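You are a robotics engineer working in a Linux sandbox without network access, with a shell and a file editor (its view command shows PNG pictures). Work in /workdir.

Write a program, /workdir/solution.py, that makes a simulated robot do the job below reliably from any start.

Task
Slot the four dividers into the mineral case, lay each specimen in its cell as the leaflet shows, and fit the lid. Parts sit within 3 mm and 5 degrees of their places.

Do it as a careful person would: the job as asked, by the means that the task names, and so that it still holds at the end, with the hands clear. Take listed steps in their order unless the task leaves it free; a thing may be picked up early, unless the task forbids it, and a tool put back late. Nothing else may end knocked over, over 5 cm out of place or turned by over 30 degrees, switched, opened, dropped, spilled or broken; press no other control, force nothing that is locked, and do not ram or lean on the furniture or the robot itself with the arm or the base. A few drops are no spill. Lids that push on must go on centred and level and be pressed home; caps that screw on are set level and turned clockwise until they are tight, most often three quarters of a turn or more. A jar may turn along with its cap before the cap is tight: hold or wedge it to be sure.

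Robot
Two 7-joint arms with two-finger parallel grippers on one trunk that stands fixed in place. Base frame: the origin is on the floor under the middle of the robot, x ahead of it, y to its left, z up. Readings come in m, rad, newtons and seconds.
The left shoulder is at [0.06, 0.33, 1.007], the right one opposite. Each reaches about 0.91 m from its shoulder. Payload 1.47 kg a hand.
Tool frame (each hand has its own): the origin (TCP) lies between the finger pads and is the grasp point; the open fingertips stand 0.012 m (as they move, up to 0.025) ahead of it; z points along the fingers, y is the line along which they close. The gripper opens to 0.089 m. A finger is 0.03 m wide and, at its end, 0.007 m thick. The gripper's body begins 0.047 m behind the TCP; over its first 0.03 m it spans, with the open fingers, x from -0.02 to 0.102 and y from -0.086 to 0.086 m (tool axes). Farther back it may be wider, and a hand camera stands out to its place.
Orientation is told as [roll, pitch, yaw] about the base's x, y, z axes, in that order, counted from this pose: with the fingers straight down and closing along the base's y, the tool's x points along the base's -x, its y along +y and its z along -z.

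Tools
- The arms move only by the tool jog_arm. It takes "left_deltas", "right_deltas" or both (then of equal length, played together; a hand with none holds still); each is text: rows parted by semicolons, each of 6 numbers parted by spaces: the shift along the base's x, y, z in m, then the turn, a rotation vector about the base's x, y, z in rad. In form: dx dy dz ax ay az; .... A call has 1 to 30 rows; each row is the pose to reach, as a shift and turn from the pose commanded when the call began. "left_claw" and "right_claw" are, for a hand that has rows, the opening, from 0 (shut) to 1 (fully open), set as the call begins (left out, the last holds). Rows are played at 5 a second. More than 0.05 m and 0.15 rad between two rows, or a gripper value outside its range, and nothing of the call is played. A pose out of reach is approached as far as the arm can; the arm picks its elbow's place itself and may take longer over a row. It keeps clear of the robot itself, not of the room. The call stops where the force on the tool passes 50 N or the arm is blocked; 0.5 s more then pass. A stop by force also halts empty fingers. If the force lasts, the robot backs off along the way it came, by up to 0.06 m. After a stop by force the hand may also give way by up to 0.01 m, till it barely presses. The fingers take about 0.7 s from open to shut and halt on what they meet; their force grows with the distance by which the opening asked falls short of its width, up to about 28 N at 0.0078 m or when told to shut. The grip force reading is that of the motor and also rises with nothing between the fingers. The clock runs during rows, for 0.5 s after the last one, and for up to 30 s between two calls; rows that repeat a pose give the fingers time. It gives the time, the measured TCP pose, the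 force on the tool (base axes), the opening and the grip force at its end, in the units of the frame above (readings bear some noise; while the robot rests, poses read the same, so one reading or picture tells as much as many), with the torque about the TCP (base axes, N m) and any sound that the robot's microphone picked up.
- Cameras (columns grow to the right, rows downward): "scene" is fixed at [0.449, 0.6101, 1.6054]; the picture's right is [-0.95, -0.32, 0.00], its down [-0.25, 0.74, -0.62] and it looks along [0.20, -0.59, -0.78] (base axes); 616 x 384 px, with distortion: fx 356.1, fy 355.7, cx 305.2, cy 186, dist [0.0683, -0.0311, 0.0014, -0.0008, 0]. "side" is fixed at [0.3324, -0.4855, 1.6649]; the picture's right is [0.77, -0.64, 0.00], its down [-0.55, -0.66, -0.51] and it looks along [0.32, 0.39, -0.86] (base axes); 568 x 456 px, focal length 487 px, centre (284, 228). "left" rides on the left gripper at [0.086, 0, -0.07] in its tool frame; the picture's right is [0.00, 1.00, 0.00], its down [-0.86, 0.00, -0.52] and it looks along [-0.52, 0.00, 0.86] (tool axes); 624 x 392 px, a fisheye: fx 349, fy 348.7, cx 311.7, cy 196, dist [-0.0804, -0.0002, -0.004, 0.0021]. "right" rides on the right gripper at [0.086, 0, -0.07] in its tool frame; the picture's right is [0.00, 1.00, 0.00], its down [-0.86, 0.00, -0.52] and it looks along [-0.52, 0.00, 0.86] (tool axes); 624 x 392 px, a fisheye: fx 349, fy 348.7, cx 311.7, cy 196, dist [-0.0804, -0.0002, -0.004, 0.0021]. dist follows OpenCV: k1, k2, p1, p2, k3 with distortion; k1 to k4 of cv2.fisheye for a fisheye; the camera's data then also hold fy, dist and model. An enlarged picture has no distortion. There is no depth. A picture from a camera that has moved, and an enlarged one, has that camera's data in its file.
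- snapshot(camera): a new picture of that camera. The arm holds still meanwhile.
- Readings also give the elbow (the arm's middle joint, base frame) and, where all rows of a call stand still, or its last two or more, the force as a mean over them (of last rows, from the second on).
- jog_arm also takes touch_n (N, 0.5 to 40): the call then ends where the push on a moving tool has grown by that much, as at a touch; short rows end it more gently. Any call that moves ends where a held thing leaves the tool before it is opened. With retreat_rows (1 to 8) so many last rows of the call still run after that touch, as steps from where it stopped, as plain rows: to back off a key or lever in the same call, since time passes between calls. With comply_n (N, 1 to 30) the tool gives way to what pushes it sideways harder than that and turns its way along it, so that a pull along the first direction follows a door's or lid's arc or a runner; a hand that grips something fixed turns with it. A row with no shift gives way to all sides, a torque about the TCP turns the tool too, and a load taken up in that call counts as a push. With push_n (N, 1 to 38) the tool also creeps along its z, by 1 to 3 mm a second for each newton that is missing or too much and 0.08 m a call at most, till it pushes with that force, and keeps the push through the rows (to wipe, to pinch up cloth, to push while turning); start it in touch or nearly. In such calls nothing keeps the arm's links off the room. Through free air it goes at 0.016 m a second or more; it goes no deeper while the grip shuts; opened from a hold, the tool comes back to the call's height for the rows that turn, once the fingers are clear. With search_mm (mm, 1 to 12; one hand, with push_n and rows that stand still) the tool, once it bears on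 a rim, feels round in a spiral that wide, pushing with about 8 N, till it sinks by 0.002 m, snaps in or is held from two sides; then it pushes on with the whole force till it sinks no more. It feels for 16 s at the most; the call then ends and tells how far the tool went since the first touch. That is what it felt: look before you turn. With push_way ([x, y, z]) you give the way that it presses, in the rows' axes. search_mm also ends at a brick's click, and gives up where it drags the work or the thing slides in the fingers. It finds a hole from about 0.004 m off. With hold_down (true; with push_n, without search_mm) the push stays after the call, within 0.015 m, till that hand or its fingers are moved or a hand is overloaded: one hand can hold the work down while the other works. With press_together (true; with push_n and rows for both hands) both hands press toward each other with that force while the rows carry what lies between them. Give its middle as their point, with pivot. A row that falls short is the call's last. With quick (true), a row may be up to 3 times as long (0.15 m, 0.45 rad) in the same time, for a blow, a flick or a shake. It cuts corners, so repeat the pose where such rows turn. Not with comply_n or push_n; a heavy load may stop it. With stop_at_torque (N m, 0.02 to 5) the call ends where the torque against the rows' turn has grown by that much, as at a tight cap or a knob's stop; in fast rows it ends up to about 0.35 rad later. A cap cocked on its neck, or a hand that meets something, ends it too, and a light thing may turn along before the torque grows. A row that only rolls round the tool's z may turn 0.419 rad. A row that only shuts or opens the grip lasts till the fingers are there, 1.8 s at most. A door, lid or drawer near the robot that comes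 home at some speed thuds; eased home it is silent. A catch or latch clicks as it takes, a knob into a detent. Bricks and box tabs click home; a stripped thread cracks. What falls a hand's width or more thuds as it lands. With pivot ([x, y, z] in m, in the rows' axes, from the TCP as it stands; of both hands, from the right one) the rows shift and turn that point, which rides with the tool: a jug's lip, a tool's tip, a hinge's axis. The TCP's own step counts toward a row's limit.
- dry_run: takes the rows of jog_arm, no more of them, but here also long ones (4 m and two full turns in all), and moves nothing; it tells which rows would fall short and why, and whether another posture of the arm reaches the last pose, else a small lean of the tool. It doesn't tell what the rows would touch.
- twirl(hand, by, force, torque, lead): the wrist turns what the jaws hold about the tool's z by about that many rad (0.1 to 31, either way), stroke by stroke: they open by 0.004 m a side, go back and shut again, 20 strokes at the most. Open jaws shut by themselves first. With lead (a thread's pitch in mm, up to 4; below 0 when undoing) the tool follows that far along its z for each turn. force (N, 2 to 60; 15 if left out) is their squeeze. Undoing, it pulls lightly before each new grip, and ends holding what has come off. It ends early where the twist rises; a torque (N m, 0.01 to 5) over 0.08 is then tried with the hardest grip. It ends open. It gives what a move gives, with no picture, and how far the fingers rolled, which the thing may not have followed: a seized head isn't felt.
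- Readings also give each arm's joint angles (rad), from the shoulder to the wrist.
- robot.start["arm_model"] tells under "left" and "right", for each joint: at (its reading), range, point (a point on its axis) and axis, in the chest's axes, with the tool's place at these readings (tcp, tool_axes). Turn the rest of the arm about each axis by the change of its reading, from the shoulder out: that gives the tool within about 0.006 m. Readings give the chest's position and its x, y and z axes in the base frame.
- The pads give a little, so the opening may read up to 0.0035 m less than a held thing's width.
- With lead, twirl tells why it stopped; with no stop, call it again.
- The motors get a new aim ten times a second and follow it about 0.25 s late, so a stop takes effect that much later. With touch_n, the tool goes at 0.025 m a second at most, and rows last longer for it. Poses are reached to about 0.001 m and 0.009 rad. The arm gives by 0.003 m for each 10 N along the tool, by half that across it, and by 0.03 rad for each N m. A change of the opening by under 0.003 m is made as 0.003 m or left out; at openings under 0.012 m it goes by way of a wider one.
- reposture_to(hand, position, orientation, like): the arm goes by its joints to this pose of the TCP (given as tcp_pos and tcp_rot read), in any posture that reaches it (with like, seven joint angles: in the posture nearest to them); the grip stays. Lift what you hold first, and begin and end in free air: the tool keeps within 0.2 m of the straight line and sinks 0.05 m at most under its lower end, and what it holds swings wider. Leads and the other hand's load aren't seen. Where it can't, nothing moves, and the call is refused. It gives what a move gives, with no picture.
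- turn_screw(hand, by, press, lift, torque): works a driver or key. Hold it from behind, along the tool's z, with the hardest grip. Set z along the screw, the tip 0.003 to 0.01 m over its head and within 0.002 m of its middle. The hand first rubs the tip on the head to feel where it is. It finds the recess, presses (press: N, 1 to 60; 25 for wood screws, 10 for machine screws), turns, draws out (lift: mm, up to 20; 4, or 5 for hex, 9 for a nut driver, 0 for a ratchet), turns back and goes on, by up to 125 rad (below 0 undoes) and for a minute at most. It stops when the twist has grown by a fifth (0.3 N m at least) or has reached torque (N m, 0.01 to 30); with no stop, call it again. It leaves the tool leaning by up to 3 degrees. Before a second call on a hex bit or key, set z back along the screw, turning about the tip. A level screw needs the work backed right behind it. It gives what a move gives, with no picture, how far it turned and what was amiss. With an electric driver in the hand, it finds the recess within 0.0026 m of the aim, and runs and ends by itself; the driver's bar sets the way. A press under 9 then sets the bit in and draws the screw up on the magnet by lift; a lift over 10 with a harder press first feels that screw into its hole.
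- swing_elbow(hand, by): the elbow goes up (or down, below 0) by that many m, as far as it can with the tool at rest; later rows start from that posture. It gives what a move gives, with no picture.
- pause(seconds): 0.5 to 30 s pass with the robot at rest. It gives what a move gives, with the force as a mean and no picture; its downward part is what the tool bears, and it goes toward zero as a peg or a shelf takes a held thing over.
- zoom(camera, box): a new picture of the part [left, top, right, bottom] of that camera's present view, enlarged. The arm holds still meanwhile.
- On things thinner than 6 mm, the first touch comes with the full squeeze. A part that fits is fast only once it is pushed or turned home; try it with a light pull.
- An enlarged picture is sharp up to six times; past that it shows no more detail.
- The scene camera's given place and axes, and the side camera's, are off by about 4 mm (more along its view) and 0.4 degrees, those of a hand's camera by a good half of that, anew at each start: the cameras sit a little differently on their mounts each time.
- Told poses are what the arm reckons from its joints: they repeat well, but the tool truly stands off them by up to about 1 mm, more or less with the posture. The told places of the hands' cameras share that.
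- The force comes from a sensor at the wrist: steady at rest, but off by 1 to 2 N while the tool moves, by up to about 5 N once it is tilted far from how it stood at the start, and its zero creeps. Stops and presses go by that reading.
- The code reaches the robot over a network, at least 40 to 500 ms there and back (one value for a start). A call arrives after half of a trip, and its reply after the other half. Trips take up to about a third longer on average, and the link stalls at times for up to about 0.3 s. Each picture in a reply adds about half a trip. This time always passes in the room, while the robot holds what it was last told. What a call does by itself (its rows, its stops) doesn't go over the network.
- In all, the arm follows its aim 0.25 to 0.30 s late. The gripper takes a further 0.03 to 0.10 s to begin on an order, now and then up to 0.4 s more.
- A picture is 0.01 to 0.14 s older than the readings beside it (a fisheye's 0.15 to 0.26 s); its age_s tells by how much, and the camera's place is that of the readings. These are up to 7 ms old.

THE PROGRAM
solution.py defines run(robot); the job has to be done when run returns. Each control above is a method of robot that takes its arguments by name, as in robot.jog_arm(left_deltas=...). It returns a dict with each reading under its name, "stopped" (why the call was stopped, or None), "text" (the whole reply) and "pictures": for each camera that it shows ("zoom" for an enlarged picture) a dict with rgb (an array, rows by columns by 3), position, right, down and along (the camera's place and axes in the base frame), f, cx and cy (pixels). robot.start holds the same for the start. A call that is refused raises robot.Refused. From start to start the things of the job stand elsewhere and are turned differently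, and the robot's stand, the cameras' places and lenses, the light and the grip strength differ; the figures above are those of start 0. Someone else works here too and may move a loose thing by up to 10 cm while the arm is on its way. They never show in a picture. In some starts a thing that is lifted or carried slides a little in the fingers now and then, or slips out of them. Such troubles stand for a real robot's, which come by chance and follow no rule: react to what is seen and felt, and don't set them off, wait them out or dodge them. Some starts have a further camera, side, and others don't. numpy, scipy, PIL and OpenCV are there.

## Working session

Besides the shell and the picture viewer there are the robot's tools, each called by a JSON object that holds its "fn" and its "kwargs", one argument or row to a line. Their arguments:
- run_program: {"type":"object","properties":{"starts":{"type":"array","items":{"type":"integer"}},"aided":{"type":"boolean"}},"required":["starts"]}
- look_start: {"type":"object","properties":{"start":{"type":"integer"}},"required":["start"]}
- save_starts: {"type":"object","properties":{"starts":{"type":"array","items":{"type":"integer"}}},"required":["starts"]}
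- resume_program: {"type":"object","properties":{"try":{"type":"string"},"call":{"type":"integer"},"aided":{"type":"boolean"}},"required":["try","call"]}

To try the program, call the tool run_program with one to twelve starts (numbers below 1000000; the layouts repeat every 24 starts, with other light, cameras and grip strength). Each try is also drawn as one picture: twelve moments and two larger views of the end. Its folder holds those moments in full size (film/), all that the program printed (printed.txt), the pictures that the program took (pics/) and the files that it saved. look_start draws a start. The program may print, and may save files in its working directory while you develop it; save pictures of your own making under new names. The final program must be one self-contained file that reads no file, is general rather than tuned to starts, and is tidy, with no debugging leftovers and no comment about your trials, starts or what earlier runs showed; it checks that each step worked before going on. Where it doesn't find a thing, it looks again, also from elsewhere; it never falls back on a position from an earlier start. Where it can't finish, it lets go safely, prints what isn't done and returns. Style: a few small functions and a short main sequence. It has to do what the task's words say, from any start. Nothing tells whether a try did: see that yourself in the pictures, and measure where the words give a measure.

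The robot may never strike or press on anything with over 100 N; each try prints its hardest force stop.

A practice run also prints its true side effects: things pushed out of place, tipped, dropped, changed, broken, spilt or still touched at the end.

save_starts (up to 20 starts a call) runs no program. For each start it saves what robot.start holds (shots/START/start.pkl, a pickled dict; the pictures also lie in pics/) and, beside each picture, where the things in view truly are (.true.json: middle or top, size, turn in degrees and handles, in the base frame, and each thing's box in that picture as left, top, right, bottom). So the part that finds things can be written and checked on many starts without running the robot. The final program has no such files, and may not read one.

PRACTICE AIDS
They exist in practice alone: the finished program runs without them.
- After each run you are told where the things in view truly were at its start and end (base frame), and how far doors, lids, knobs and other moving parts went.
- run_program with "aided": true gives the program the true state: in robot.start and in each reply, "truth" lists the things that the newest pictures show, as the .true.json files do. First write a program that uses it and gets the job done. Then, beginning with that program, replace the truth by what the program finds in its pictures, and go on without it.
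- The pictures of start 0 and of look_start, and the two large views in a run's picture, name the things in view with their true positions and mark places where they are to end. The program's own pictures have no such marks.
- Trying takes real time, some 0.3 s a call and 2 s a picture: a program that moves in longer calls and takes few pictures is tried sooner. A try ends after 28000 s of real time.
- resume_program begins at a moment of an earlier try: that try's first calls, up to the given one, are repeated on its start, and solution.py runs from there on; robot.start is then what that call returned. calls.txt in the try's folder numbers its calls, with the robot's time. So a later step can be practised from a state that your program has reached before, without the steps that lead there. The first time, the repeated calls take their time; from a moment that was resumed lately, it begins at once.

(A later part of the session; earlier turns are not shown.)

View /workdir/tmp/m1.png

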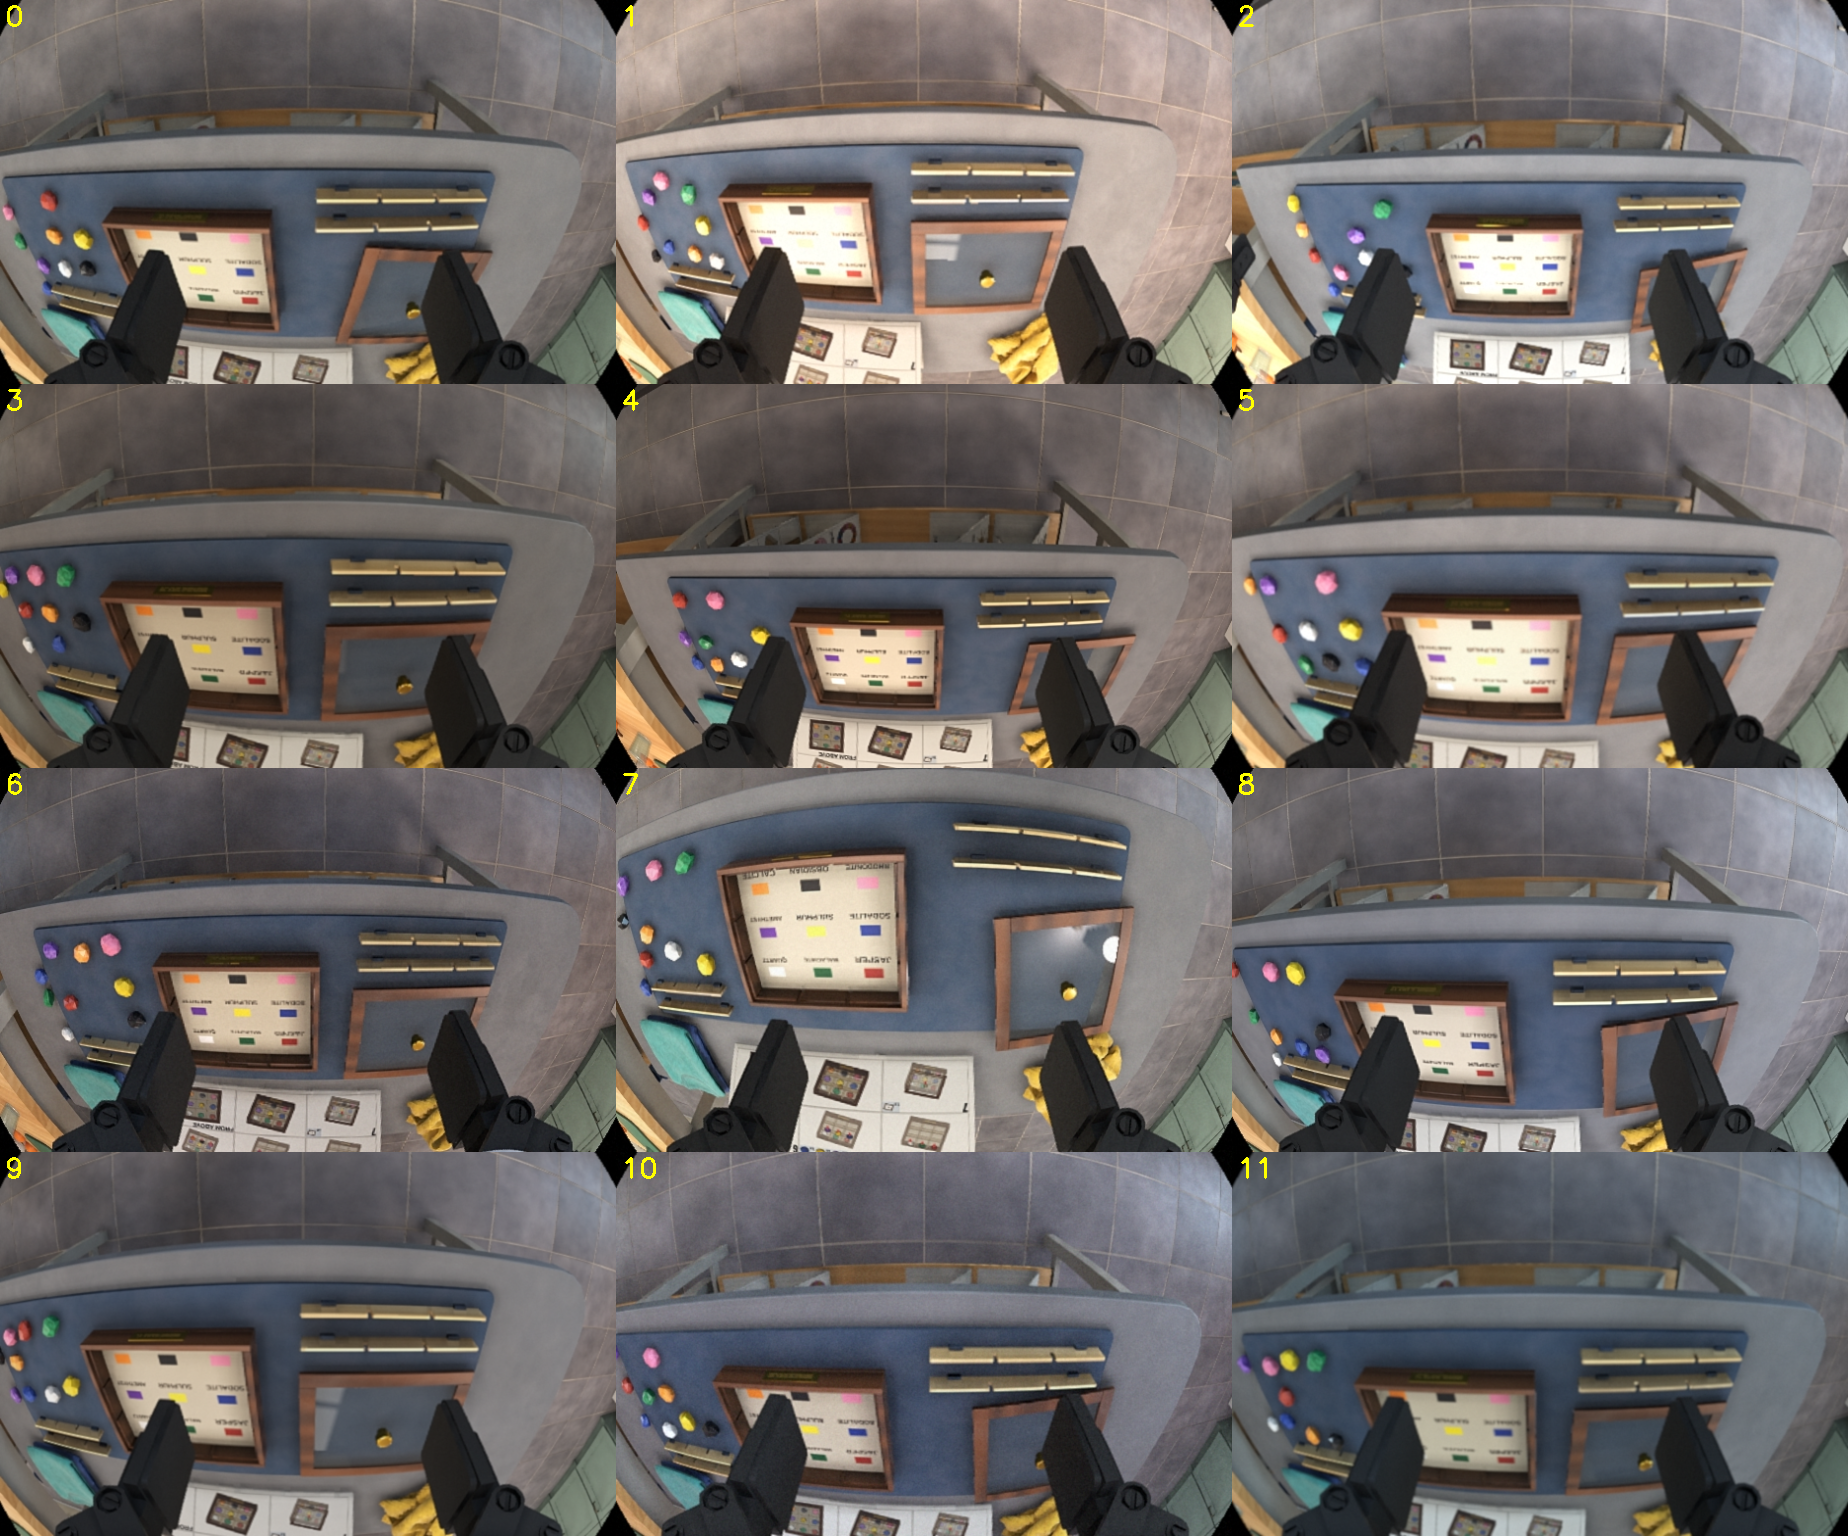

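```bash
cd /workdir; cat > solution.py <<'E'
import numpy as np, pickle, cv2
from scipy.spatial.transform import Rotation as Rot

R0 = np.diag([-1.0, 1.0, -1.0])

class Arm:
    def __init__(s, robot, name):
        s.robot, s.name = robot, name
        s.p = np.array(robot.start[name + "_tcp_pos"], float)
        s.R = Rot.from_euler("xyz", robot.start[name + "_tcp_rot"])
    def go(s, p, R=None, claw=None, step=0.04, **kw):
        p = np.array(p, float); R = s.R if R is None else R
        d = p - s.p; a = (R * s.R.inv()).as_rotvec()
        n = max(1, int(np.ceil(max(np.linalg.norm(d) / step, np.linalg.norm(a) / 0.13))))
        rows = [np.r_[d, a] * (i + 1) / n for i in range(n)]
        kw[s.name + "_deltas"] = ";".join(" ".join("%.5f" % v for v in r) for r in rows)
        if claw is not None: kw[s.name + "_claw"] = claw
        r = s.robot.jog_arm(**kw)
        s.p, s.R = p, R
        print(s.name, p, r[s.name + "_tcp_pos"], r[s.name + "_tcp_rot"], r["stopped"], list(r["pictures"]), r["time_s"])
        return r

def save(r, name):
    for c, p in r["pictures"].items():
        pickle.dump(p, open(f"{name}_{c}.pkl", "wb"))
        cv2.imwrite(f"{name}_{c}.png", p["rgb"][:, :, ::-1])

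def run(robot):
    L, R = Arm(robot, "left"), Arm(robot, "right")
    print([m for m in dir(robot) if not m.startswith("_")])
    r = robot.zoom(camera="side", box=[260, 0, 480, 215]); save(r, "a1"); print(r["text"]); print({k: v for k, v in r["pictures"]["zoom"].items() if k != "rgb"}, r["pictures"]["zoom"]["rgb"].shape)
    r = L.go([0.66, 0.005, 0.95], Rot.from_euler("xyz", [0, -1.0, 0])); print(r["text"])
    save(robot.snapshot(camera="left"), "a2")
    save(robot.zoom(camera="left", box=[100, 0, 524, 300]), "a3")
    L.go([0.66, 0.005, 0.90], Rot.from_euler("xyz", [0, 0, 0]))
    r = robot.snapshot(camera="left"); save(r, "a4"); print(r["text"])
    r = robot.zoom(camera="left", box=[150, 0, 474, 260]); save(r, "a5"); print({k: v for k, v in r["pictures"]["zoom"].items() if k != "rgb"}, r["pictures"]["zoom"]["rgb"].shape)
    L.go([0.57, 0.27, 0.86])
    save(robot.snapshot(camera="left"), "a6")
    save(robot.zoom(camera="left", box=[150, 0, 474, 260]), "a7")
    L.go([0.72, 0.31, 0.88])
    save(robot.snapshot(camera="left"), "a8")
    R.go([0.76, -0.26, 0.86])
    save(robot.snapshot(camera="right"), "a9")
    save(robot.zoom(camera="right", box=[150, 0, 474, 260]), "a10")
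E
```

```text
(no output)
```

{"fn": "run_program", "kwargs": {
  "starts": [0]
}}

```text
start 0: the program ran to its end; ended at 13 s after 15 calls; force stops 0; side effects: none; picture: runs/004_start0/film.png
truly, at the start (base frame, m): mineral case middle [0.674, 0.005, 0.767], turned -90.0 degrees; long divider middle [0.55, 0.27, 0.76], turned -90.0 degrees; short divider middle [0.77, -0.26, 0.76], turned -90.0 degrees; long divider middle [0.59, 0.27, 0.76], turned -90.0 degrees; short divider middle [0.81, -0.26, 0.76], turned -90.0 degrees; jasper specimen middle [0.562, -0.232, 0.759], turned 66.0 degrees; malachite specimen middle [0.667, -0.403, 0.751], turned -151.0 degrees; quartz specimen middle [0.708, -0.272, 0.759], turned 8.0 degrees; sodalite specimen middle [0.785, -0.384, 0.759], turned -11.0 degrees; sulphur specimen middle [0.632, -0.185, 0.759], turned -113.0 degrees; amethyst specimen middle [0.712, -0.344, 0.759], turned 40.0 degrees; rhodonite specimen middle [0.593, -0.393, 0.756], turned 76.0 degrees; obsidian specimen middle [0.699, -0.211, 0.759], turned -88.0 degrees; calcite specimen middle [0.632, -0.26, 0.759], turned -107.0 degrees; glazed case lid middle [0.748, 0.315, 0.764], turned 174.0 degrees; blue craft board middle [0.685, 0.005, 0.748], turned -90.0 degrees
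truly, at the end (base frame, m): mineral case middle [0.674, 0.005, 0.767], turned -90.0 degrees; long divider middle [0.55, 0.27, 0.76], turned -90.0 degrees; short divider middle [0.77, -0.26, 0.76], turned -90.0 degrees; long divider middle [0.59, 0.27, 0.76], turned -90.0 degrees; short divider middle [0.81, -0.26, 0.76], turned -90.0 degrees; jasper specimen middle [0.562, -0.232, 0.759], turned 66.0 degrees; malachite specimen middle [0.667, -0.403, 0.751], turned -151.0 degrees; quartz specimen middle [0.708, -0.272, 0.759], turned 8.0 degrees; sodalite specimen middle [0.785, -0.384, 0.759], turned -11.0 degrees; sulphur specimen middle [0.632, -0.185, 0.759], turned -113.0 degrees; amethyst specimen middle [0.712, -0.344, 0.759], turned 40.0 degrees; rhodonite specimen middle [0.593, -0.393, 0.756], turned 76.0 degrees; obsidian specimen middle [0.699, -0.211, 0.759], turned -88.0 degrees; calcite specimen middle [0.632, -0.26, 0.759], turned -107.0 degrees; glazed case lid middle [0.748, 0.315, 0.764], turned 174.0 degrees; folded teal t-shirt middle [0.965, -0.379, 0.771], turned -89.0 degrees
['Refused', 'start']
2.12 times; it has an f, cx and cy of its own
{'position': array([ 0.3324, -0.4855,  1.6649]), 'right': array([ 0.7689, -0.6394,  0.    ]), 'down': array([-0.5516, -0.6633, -0.5057]), 'along': array([ 0.3233,  0.3888, -0.8627]), 'f': 1033.0, 'cx': 101.6, 'cy': 483.6, 'age_s': 0.076} (456, 568, 3)
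left [0.66  0.005 0.95 ] [0.6599, 0.0044, 0.9505] [0.0, -0.998, -0.007] None [] 2.5
time_s: 2.5
left_tcp_pos: [0.6599, 0.0044, 0.9505]
left_tcp_rot: [0.0, -0.998, -0.007]
left_ft_force: [0.1, 0.1, 0.6]
left_ft_torque: [-0.01, 0.06, 0.02]
left_width: 0.0889
left_grasp_force: 0.1
left_joint angles: [0.813, 0.415, -0.309, 1.836, -1.525, 0.36, -1.211]
left_elbow: [0.184, 0.2219, 1.255]
right_tcp_pos: [0.3869, -0.2538, 1.0809]
right_tcp_rot: [0.002, 0.0, 0.0]
right_ft_force: [-0.1, 0.9, 0.3]
right_ft_torque: [-0.13, 0.0, 0.0]
right_width: 0.0889
right_grasp_force: 0.1
right_joint angles: [1.306, -0.738, -0.723, 2.143, -0.461, 1.593, -2.426]
right_elbow: [0.0491, -0.5009, 1.2499]
left joints allow a turn about the tool's z of: [1.745, -4.189]
chest position: [-0.0001, 0.0001, 1.007]
chest axes: [[1.0, -0.0001, 0.0], [0.0001, 1.0, 0.0], [0.0, 0.0, 1.0]]
left [0.66  0.005 0.9  ] [0.6599, 0.0044, 0.9002] [-0.002, 0.0, -0.003] None [] 5.3
taken
{'position': array([0.5741, 0.0048, 0.9694]), 'right': array([ 0.0047,  1.    , -0.0018]), 'down': array([ 0.8559, -0.0031,  0.5172]), 'along': array([ 0.5172, -0.004 , -0.8559]), 'f': 509.9, 'cx': 311.0, 'cy': 448.4, 'age_s': 0.191} (624, 624, 3)
left [0.57 0.27 0.86] [0.5702, 0.2701, 0.8605] [-0.002, -0.002, -0.003] None [] 7.8
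left [0.72 0.31 0.88] [0.7201, 0.3105, 0.8803] [-0.002, 0.003, -0.003] None [] 9.5
right [ 0.76 -0.26  0.86] [0.7596, -0.2597, 0.8603] [0.002, 0.002, 0.0] None [] 12.5
```

```bash
cd /workdir; ls -R runs/004_start0 | head -80; cat runs/004_start0/calls.txt; head -20 runs/004_start0/printed.txt
```

```text
runs/004_start0:
a10_zoom.pkl
a10_zoom.png
a1_zoom.pkl
a1_zoom.png
a2_left.pkl
a2_left.png
a3_zoom.pkl
a3_zoom.png
a4_left.pkl
a4_left.png
a5_zoom.pkl
a5_zoom.png
a6_left.pkl
a6_left.png
a7_zoom.pkl
a7_zoom.png
a8_left.pkl
a8_left.png
a9_right.pkl
a9_right.png
calls.txt
film
film.png
pics
printed.txt
solution.py

runs/004_start0/film:
00_0s.png
01_0s.png
02_5s.png
03_5s.png
04_5s.png
05_5s.png
06_12s.png
07_12s.png
08_12s.png
09_12s.png
10_13s.png
11_13s.png

runs/004_start0/pics:
000_left.json
000_left.png
000_right.json
000_right.png
000_scene.json
000_scene.png
000_side.json
000_side.png
001_zoom.json
001_zoom.png
003_left.json
003_left.png
004_zoom.json
004_zoom.png
007_left.json
007_left.png
008_zoom.json
008_zoom.png
010_left.json
010_left.png
011_zoom.json
011_zoom.png
013_left.json
013_left.png
016_right.json
016_right.png
017_zoom.json
017_zoom.png
1 0.1 s zoom
2 2.5 s jog_arm
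3 2.6 s snapshot
4 2.7 s zoom
5 5.3 s jog_arm
6 5.4 s snapshot
7 5.5 s zoom
8 7.8 s jog_arm
9 7.8 s snapshot
10 8.0 s zoom
11 9.5 s jog_arm
12 9.5 s snapshot
13 12.5 s jog_arm
14 12.6 s snapshot
15 12.7 s zoom
['Refused', 'start']
2.12 times; it has an f, cx and cy of its own
{'position': array([ 0.3324, -0.4855,  1.6649]), 'right': array([ 0.7689, -0.6394,  0.    ]), 'down': array([-0.5516, -0.6633, -0.5057]), 'along': array([ 0.3233,  0.3888, -0.8627]), 'f': 1033.0, 'cx': 101.6, 'cy': 483.6, 'age_s': 0.076} (456, 568, 3)
left [0.66  0.005 0.95 ] [0.6599, 0.0044, 0.9505] [0.0, -0.998, -0.007] None [] 2.5
time_s: 2.5
left_tcp_pos: [0.6599, 0.0044, 0.9505]
left_tcp_rot: [0.0, -0.998, -0.007]
left_ft_force: [0.1, 0.1, 0.6]
left_ft_torque: [-0.01, 0.06, 0.02]
left_width: 0.0889
left_grasp_force: 0.1
left_joint angles: [0.813, 0.415, -0.309, 1.836, -1.525, 0.36, -1.211]
left_elbow: [0.184, 0.2219, 1.255]
right_tcp_pos: [0.3869, -0.2538, 1.0809]
right_tcp_rot: [0.002, 0.0, 0.0]
right_ft_force: [-0.1, 0.9, 0.3]
right_ft_torque: [-0.13, 0.0, 0.0]
right_width: 0.0889
right_grasp_force: 0.1
right_joint angles: [1.306, -0.738, -0.723, 2.143, -0.461, 1.593, -2.426]
```

View /workdir/runs/004_start0/film.png

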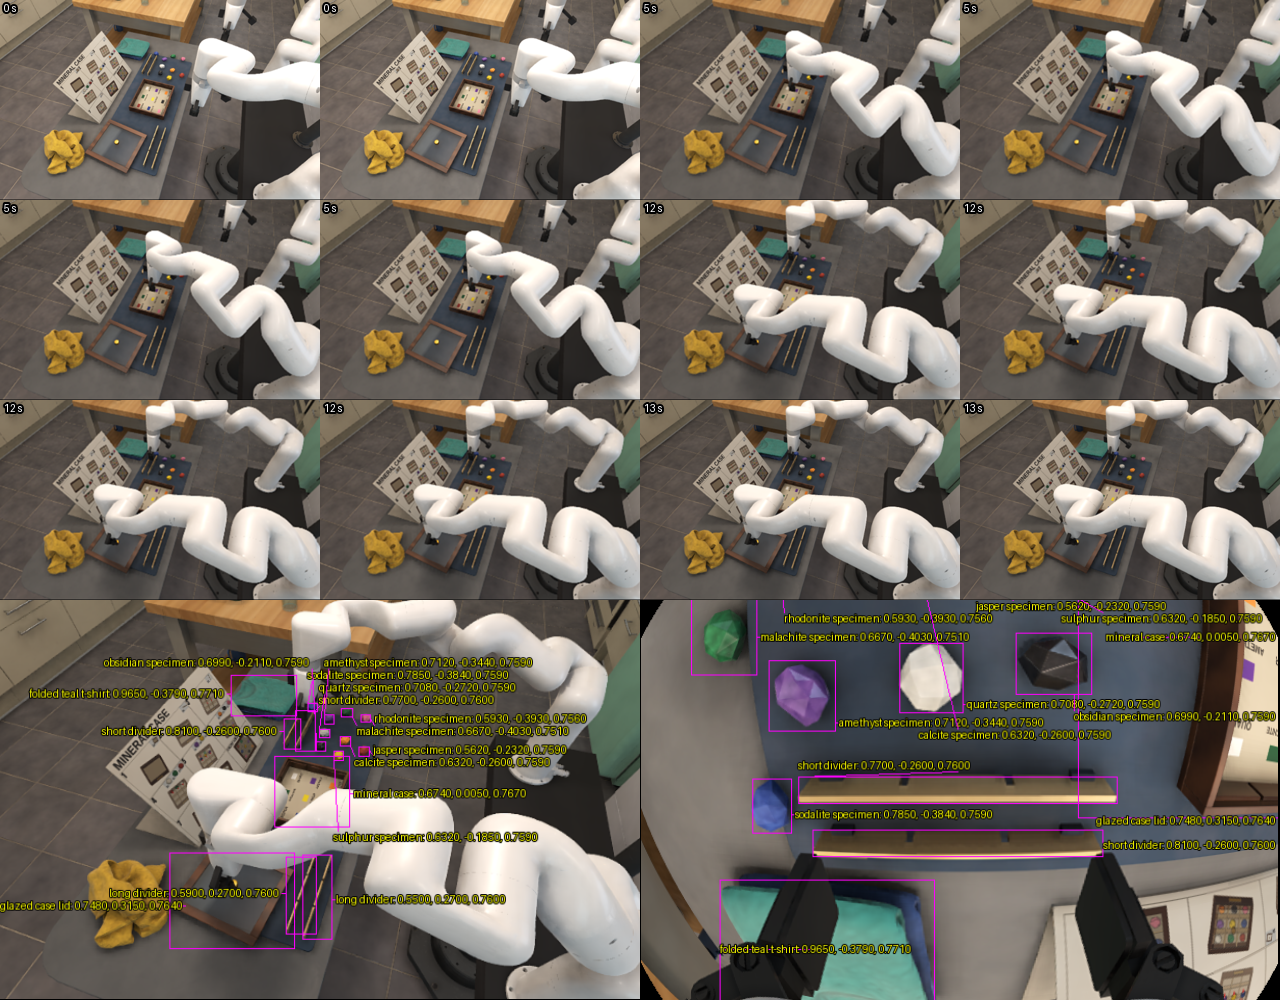

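```bash
cd /workdir/runs/004_start0; python3 -c "
import cv2,numpy as np
def f(n,rot=True):
    im=cv2.imread(n); 
    if rot: im=im[::-1,::-1]
    return im
a=f('a3_zoom.png'); print(a.shape); cv2.imwrite('/workdir/tmp/v1.png',cv2.resize(a,None,fx=2,fy=2,interpolation=cv2.INTER_CUBIC))
ims=[f('a5_zoom.png'),f('a7_zoom.png'),f('a10_zoom.png')]
cv2.imwrite('/workdir/tmp/v2.png',np.hstack(ims))
ims=[f('a2_left.png'),f('a4_left.png'),f('a6_left.png'),f('a8_left.png')]
cv2.imwrite('/workdir/tmp/v3.png',np.vstack([np.hstack(ims[:2]),np.hstack(ims[2:])]))
"
```

```text
(624, 624, 3)
```

View /workdir/tmp/v1.png

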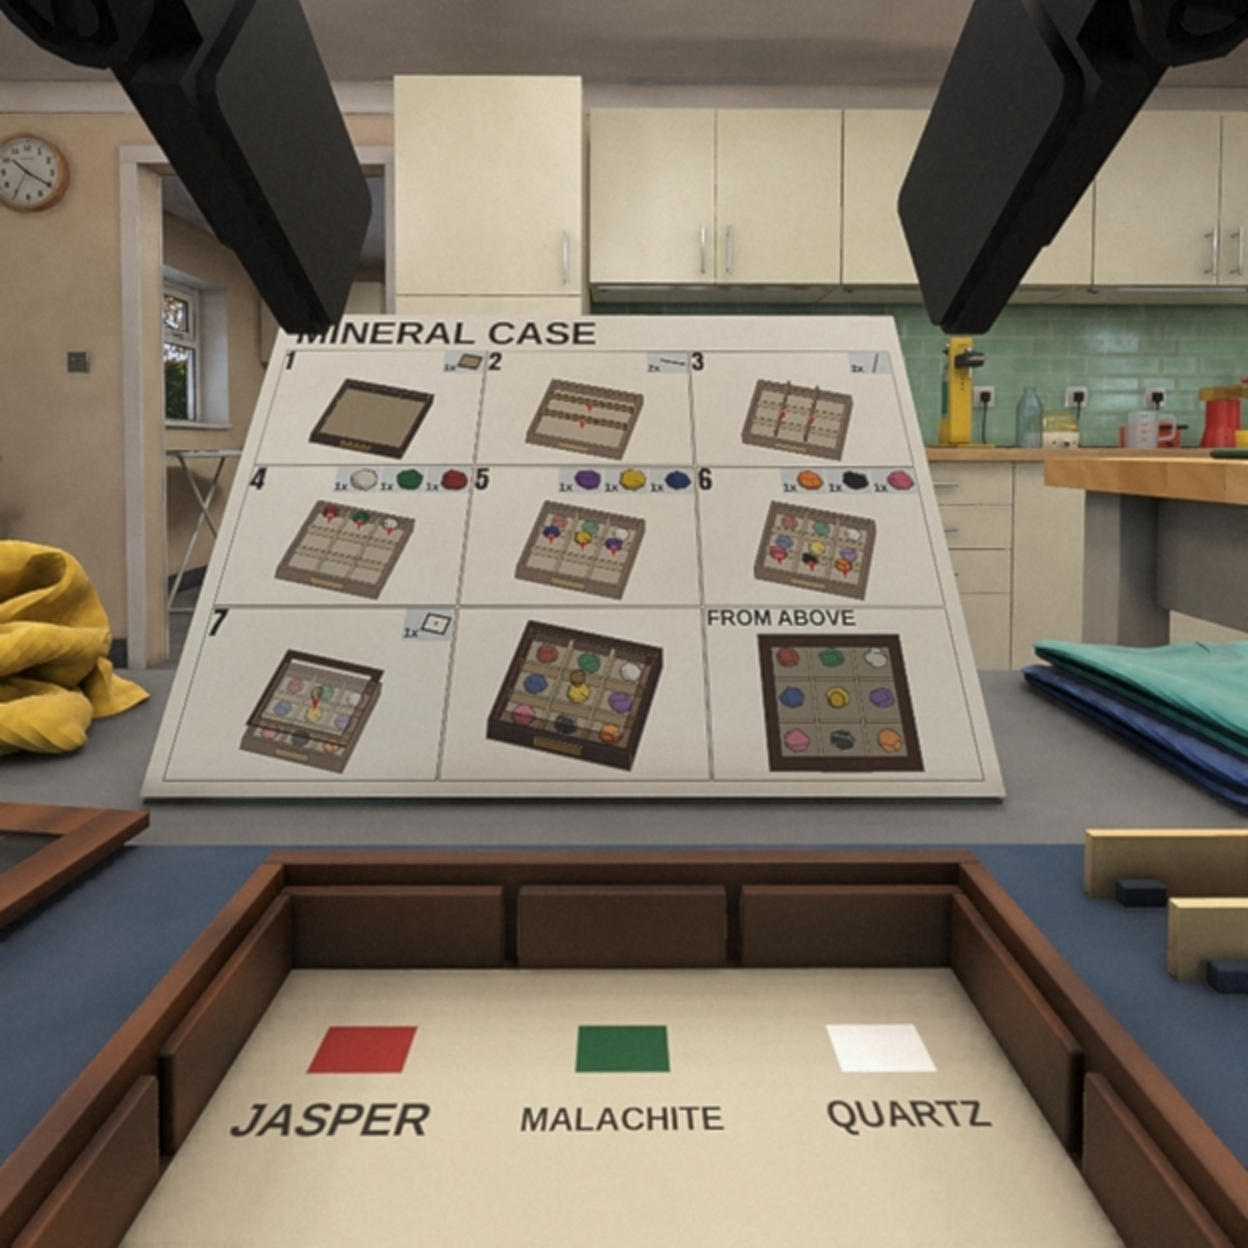

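View /workdir/tmp/v2.png

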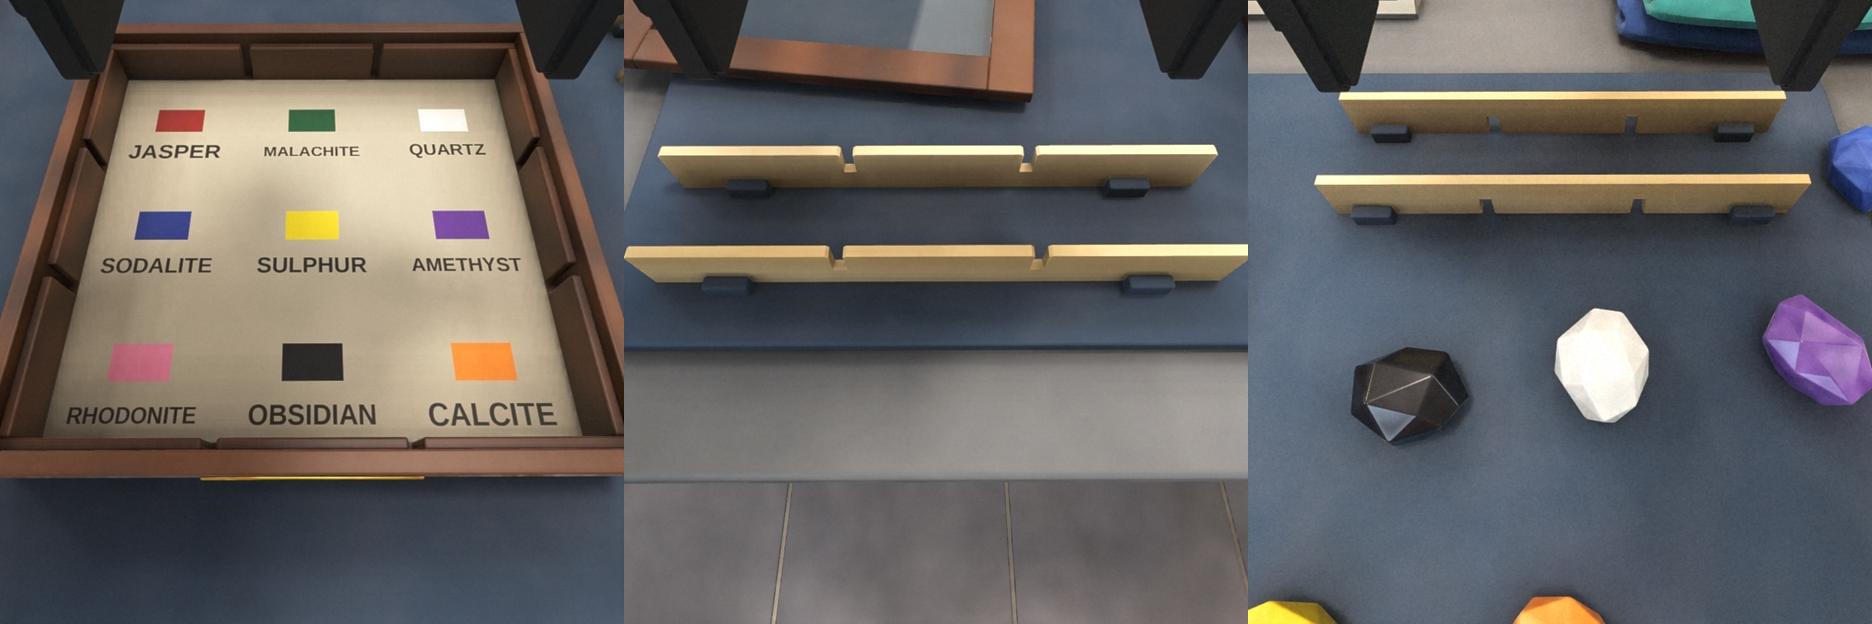

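View /workdir/tmp/v3.png

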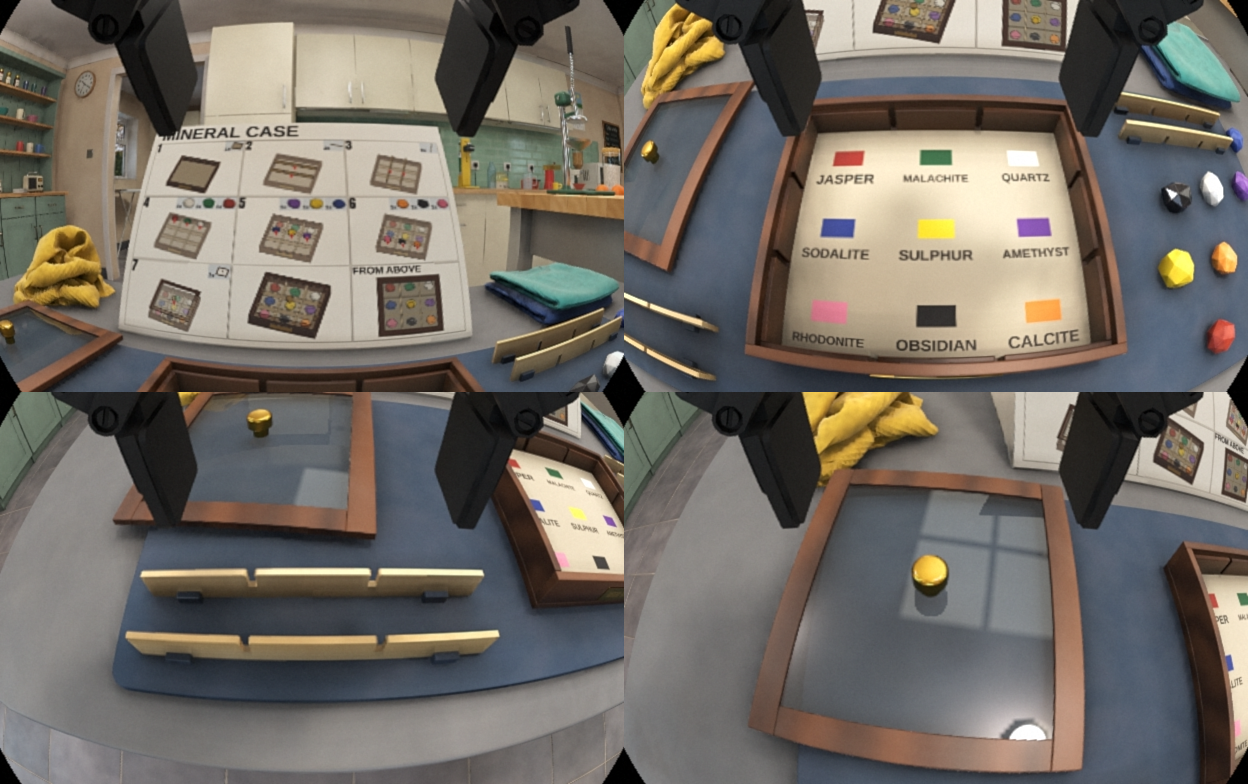

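```bash
cd /workdir; cat > tmp/base.py <<'E'
import numpy as np, pickle, cv2
from scipy.spatial.transform import Rotation as Rot

R0 = np.diag([-1.0, 1.0, -1.0])
def E(r=0, p=0, y=0): return Rot.from_euler("xyz", [r, p, y])

class Arm:
    def __init__(s, robot, name):
        s.robot, s.name = robot, name
        s.p = np.array(robot.start[name + "_tcp_pos"], float)
        s.R = Rot.from_euler("xyz", robot.start[name + "_tcp_rot"])
        s.last = robot.start
    def go(s, p, R=None, claw=None, step=0.04, **kw):
        p = np.array(p, float); R = s.R if R is None else R
        d = p - s.p; a = (R * s.R.inv()).as_rotvec()
        n = max(1, int(np.ceil(max(np.linalg.norm(d) / step, np.linalg.norm(a) / 0.13))))
        rows = [np.r_[d, a] * (i + 1) / n for i in range(n)]
        rows += [rows[-1]] * min(2, 30 - n)
        kw[s.name + "_deltas"] = ";".join(" ".join("%.5f" % v for v in r) for r in rows)
        if claw is not None: kw[s.name + "_claw"] = claw
        r = s.robot.jog_arm(**kw)
        s.p, s.R = p, R
        s.last = r
        print(s.name, p.round(4), r[s.name + "_tcp_pos"], r[s.name + "_tcp_rot"], r["stopped"], r[s.name + "_ft_force"], r[s.name + "_width"], r["time_s"])
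        return r
    def shot(s, name, box=None):
        r = s.robot.snapshot(camera=s.name) if box is None else s.robot.zoom(camera=s.name, box=[int(b) for b in box])
        p = dict(list(r["pictures"].values())[0])
        p["tcp"] = s.last[s.name + "_tcp_pos"]; p["rot"] = s.last[s.name + "_tcp_rot"]; p["hand"] = s.name; p["box"] = box
        pickle.dump(p, open(f"{name}.pkl", "wb"))
        cv2.imwrite(f"{name}.png", p["rgb"][:, :, ::-1])
        return p
    def pix(s, X):
        Rm = Rot.from_euler("xyz", s.last[s.name + "_tcp_rot"]).as_matrix() @ R0
        q = Rm.T @ (np.array(X) - s.last[s.name + "_tcp_pos"]) - [0.086, 0, -0.07]
        c = np.array([q[1], q @ [-0.8555, 0, -0.5178], q @ [-0.5178, 0, 0.8555]])
        th = np.arctan2(np.hypot(c[0], c[1]), c[2]); td = th * (1 - 0.08 * th * th)
        return np.array([312, 196]) + 349 * td * c[:2] / max(np.hypot(c[0], c[1]), 1e-9)
    def zoom_at(s, name, X, half):
        u = s.pix(X)
        return s.shot(name, [max(0, u[0] - half), max(0, u[1] - half), min(624, u[0] + half), min(392, u[1] + half)])
    def aim(s, X, dist, R):
        """TCP pose with the camera looking at X from dist"""
        Rm = R.as_matrix() @ R0
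        cam = np.array(X) - dist * (Rm @ [-0.5178, 0, 0.8555])
        return s.go(cam - Rm @ [0.086, 0, -0.07], R)
E
cat tmp/base.py > solution.py; cat >> solution.py <<'E'

def run(robot):
    L, R = Arm(robot, "left"), Arm(robot, "right")
    cy = 0.005
    L.go([0.74, cy - 0.13, 0.92], E(0, -0.5, 0))
    L.shot("b0")
    L.go([0.80, cy - 0.13, 0.88], E(0, -0.45, 0))
    L.shot("b1")
    L.zoom_at("b2", [0.93, cy - 0.13, 0.78], 100)
    L.go([0.74, cy, 0.95], E(0, -0.6, 0))
    L.shot("b3")
    L.shot("b4", [200, 80, 424, 304])
    C = [0.675, cy, 0.77]
    k = 0
    for yaw, pitch, d in [(0, 0, .25), (0, 0.3, .25), (0, -0.3, .25), (-0.8, 0, .25), (-1.57, 0, .25), (-1.57, 0.3, 0.25), (0.8, 0, .25), (1.57, 0, .25), (1.57, 0.3, 0.2), (0, 0.5, 0.2)]:
        if abs(yaw - L.R.as_euler("xyz")[2]) > 2: L.aim(C, d, E(0, 0, 0))
        L.aim(C, d, E(0, pitch, yaw))
        L.shot(f"c{k}", [142, 40, 482, 352]); k += 1
E
```

```text
(no output)
```

{"fn": "run_program", "kwargs": {
  "starts": [0]
}}

```text
start 0: the program ran to its end; ended at 32 s after 29 calls; force stops 0; side effects: none; picture: runs/005_start0/film.png
truly, at the start (base frame, m): mineral case middle [0.674, 0.005, 0.767], turned -90.0 degrees; long divider middle [0.55, 0.27, 0.76], turned -90.0 degrees; short divider middle [0.77, -0.26, 0.76], turned -90.0 degrees; long divider middle [0.59, 0.27, 0.76], turned -90.0 degrees; short divider middle [0.81, -0.26, 0.76], turned -90.0 degrees; jasper specimen middle [0.562, -0.232, 0.759], turned 66.0 degrees; malachite specimen middle [0.667, -0.403, 0.751], turned -151.0 degrees; quartz specimen middle [0.708, -0.272, 0.759], turned 8.0 degrees; sodalite specimen middle [0.785, -0.384, 0.759], turned -11.0 degrees; sulphur specimen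 middle [0.632, -0.185, 0.759], turned -113.0 degrees; amethyst specimen middle [0.712, -0.344, 0.759], turned 40.0 degrees; rhodonite specimen middle [0.593, -0.393, 0.756], turned 76.0 degrees; obsidian specimen middle [0.699, -0.211, 0.759], turned -88.0 degrees; calcite specimen middle [0.632, -0.26, 0.759], turned -107.0 degrees; glazed case lid middle [0.748, 0.315, 0.764], turned 174.0 degrees; blue craft board middle [0.685, 0.005, 0.748], turned -90.0 degrees
truly, at the end (base frame, m): mineral case middle [0.674, 0.005, 0.767], turned -90.0 degrees; long divider middle [0.55, 0.27, 0.76], turned -90.0 degrees; short divider middle [0.77, -0.26, 0.76], turned -90.0 degrees; long divider middle [0.59, 0.27, 0.76], turned -90.0 degrees; short divider middle [0.81, -0.26, 0.76], turned -90.0 degrees; jasper specimen middle [0.562, -0.232, 0.759], turned 66.0 degrees; malachite specimen middle [0.667, -0.403, 0.751], turned -151.0 degrees; quartz specimen middle [0.708, -0.272, 0.759], turned 8.0 degrees; sodalite specimen middle [0.785, -0.384, 0.759], turned -11.0 degrees; sulphur specimen middle [0.632, -0.185, 0.759], turned -113.0 degrees; amethyst specimen middle [0.712, -0.344, 0.759], turned 40.0 degrees; rhodonite specimen middle [0.593, -0.393, 0.756], turned 76.0 degrees; obsidian specimen middle [0.699, -0.211, 0.759], turned -88.0 degrees; calcite specimen middle [0.632, -0.26, 0.759], turned -107.0 degrees; glazed case lid middle [0.748, 0.315, 0.764], turned 174.0 degrees; blue craft board middle [0.685, 0.005, 0.748], turned -90.0 degrees
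left [ 0.74  -0.125  0.92 ] [0.7291, -0.1145, 0.9237] [-0.002, -0.483, 0.002] None [-0.1, 0.0, 0.1] 0.0889 3.0
left [ 0.8   -0.125  0.88 ] [0.7291, -0.1148, 0.922] [0.0, -0.483, 0.0] None [-0.1, 0.1, 0.4] 0.0889 3.9
left [0.74  0.005 0.95 ] [0.6694, 0.0158, 0.9915] [-0.003, -0.628, -0.002] None [0.0, -0.1, 0.4] 0.0889 6.3
left [0.6315 0.005  0.9139] [0.5605, 0.0153, 0.9561] [0.0, -0.033, -0.005] None [0.0, 0.0, 0.0] 0.0889 8.6
left [0.676  0.005  0.9203] [0.6048, 0.0157, 0.9626] [0.0, 0.266, 0.0] None [0.2, -0.1, -0.3] 0.0889 10.4
left [0.591  0.005  0.8946] [0.5203, 0.0155, 0.9362] [-0.005, -0.335, 0.0] None [0.2, -0.1, 0.1] 0.0889 12.7
left [0.6447 0.0362 0.9139] [0.5739, 0.0466, 0.9561] [-0.002, -0.035, -0.796] None [0.0, -0.1, -0.2] 0.0889 15.3
left [0.675  0.0484 0.9139] [0.5851, 0.0518, 0.9561] [-0.004, -0.035, -1.058] None [0.2, 0.2, -0.4] 0.0889 16.8
left [0.675  0.004  0.9203] [0.5837, 0.0366, 0.958] [0.045, 0.054, -1.054] None [0.3, -0.3, -0.3] 0.0889 17.9
left [0.6315 0.005  0.9139] [0.54, 0.0375, 0.9513] [-0.101, -0.208, 0.525] None [0.3, 0.0, 0.0] 0.0889 21.7
left [ 0.6447 -0.0262  0.9139] [0.5532, 0.0064, 0.9507] [-0.103, -0.211, 1.328] None [0.3, 0.4, 0.2] 0.0889 24.1
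left [ 0.675  -0.0384  0.9139] [0.5837, -0.0054, 0.9513] [-0.103, -0.213, 2.096] None [0.4, 0.0, 0.1] 0.0889 26.4
left [0.675  0.0181 0.8718] [0.5834, 0.0507, 0.9086] [0.042, 0.053, 2.086] None [0.3, -0.1, -0.3] 0.0889 28.2
left [0.7081 0.005  0.8671] [0.6169, 0.0377, 0.905] [0.15, 0.223, 0.532] None [0.4, -0.1, -0.4] 0.0889 31.9
```

```bash
cd /workdir; cat > tmp/grid.py <<'E'
import sys,cv2,numpy as np
out,cols,scale=sys.argv[1],int(sys.argv[2]),float(sys.argv[3])
ims=[cv2.imread(f) for f in sys.argv[4:]]
h=max(i.shape[0] for i in ims); w=max(i.shape[1] for i in ims)
o=[]
for f,i in zip(sys.argv[4:],ims):
    c=np.zeros((h,w,3),np.uint8); c[:i.shape[0],:i.shape[1]]=i
    c=cv2.resize(c,None,fx=scale,fy=scale,interpolation=cv2.INTER_AREA if scale<1 else cv2.INTER_CUBIC)
    cv2.putText(c,f.split('/')[-1][:-4],(4,16),0,0.55,(0,255,255),1,cv2.LINE_AA); o.append(c)
while len(o)%cols: o.append(np.zeros_like(o[0]))
cv2.imwrite(out,np.vstack([np.hstack(o[i:i+cols]) for i in range(0,len(o),cols)]))
E
cd runs/005_start0; python3 ../../tmp/grid.py ../../tmp/v1.png 3 1 b2.png b4.png c1.png c4.png c8.png c9.png
```

```text
(no output)
```

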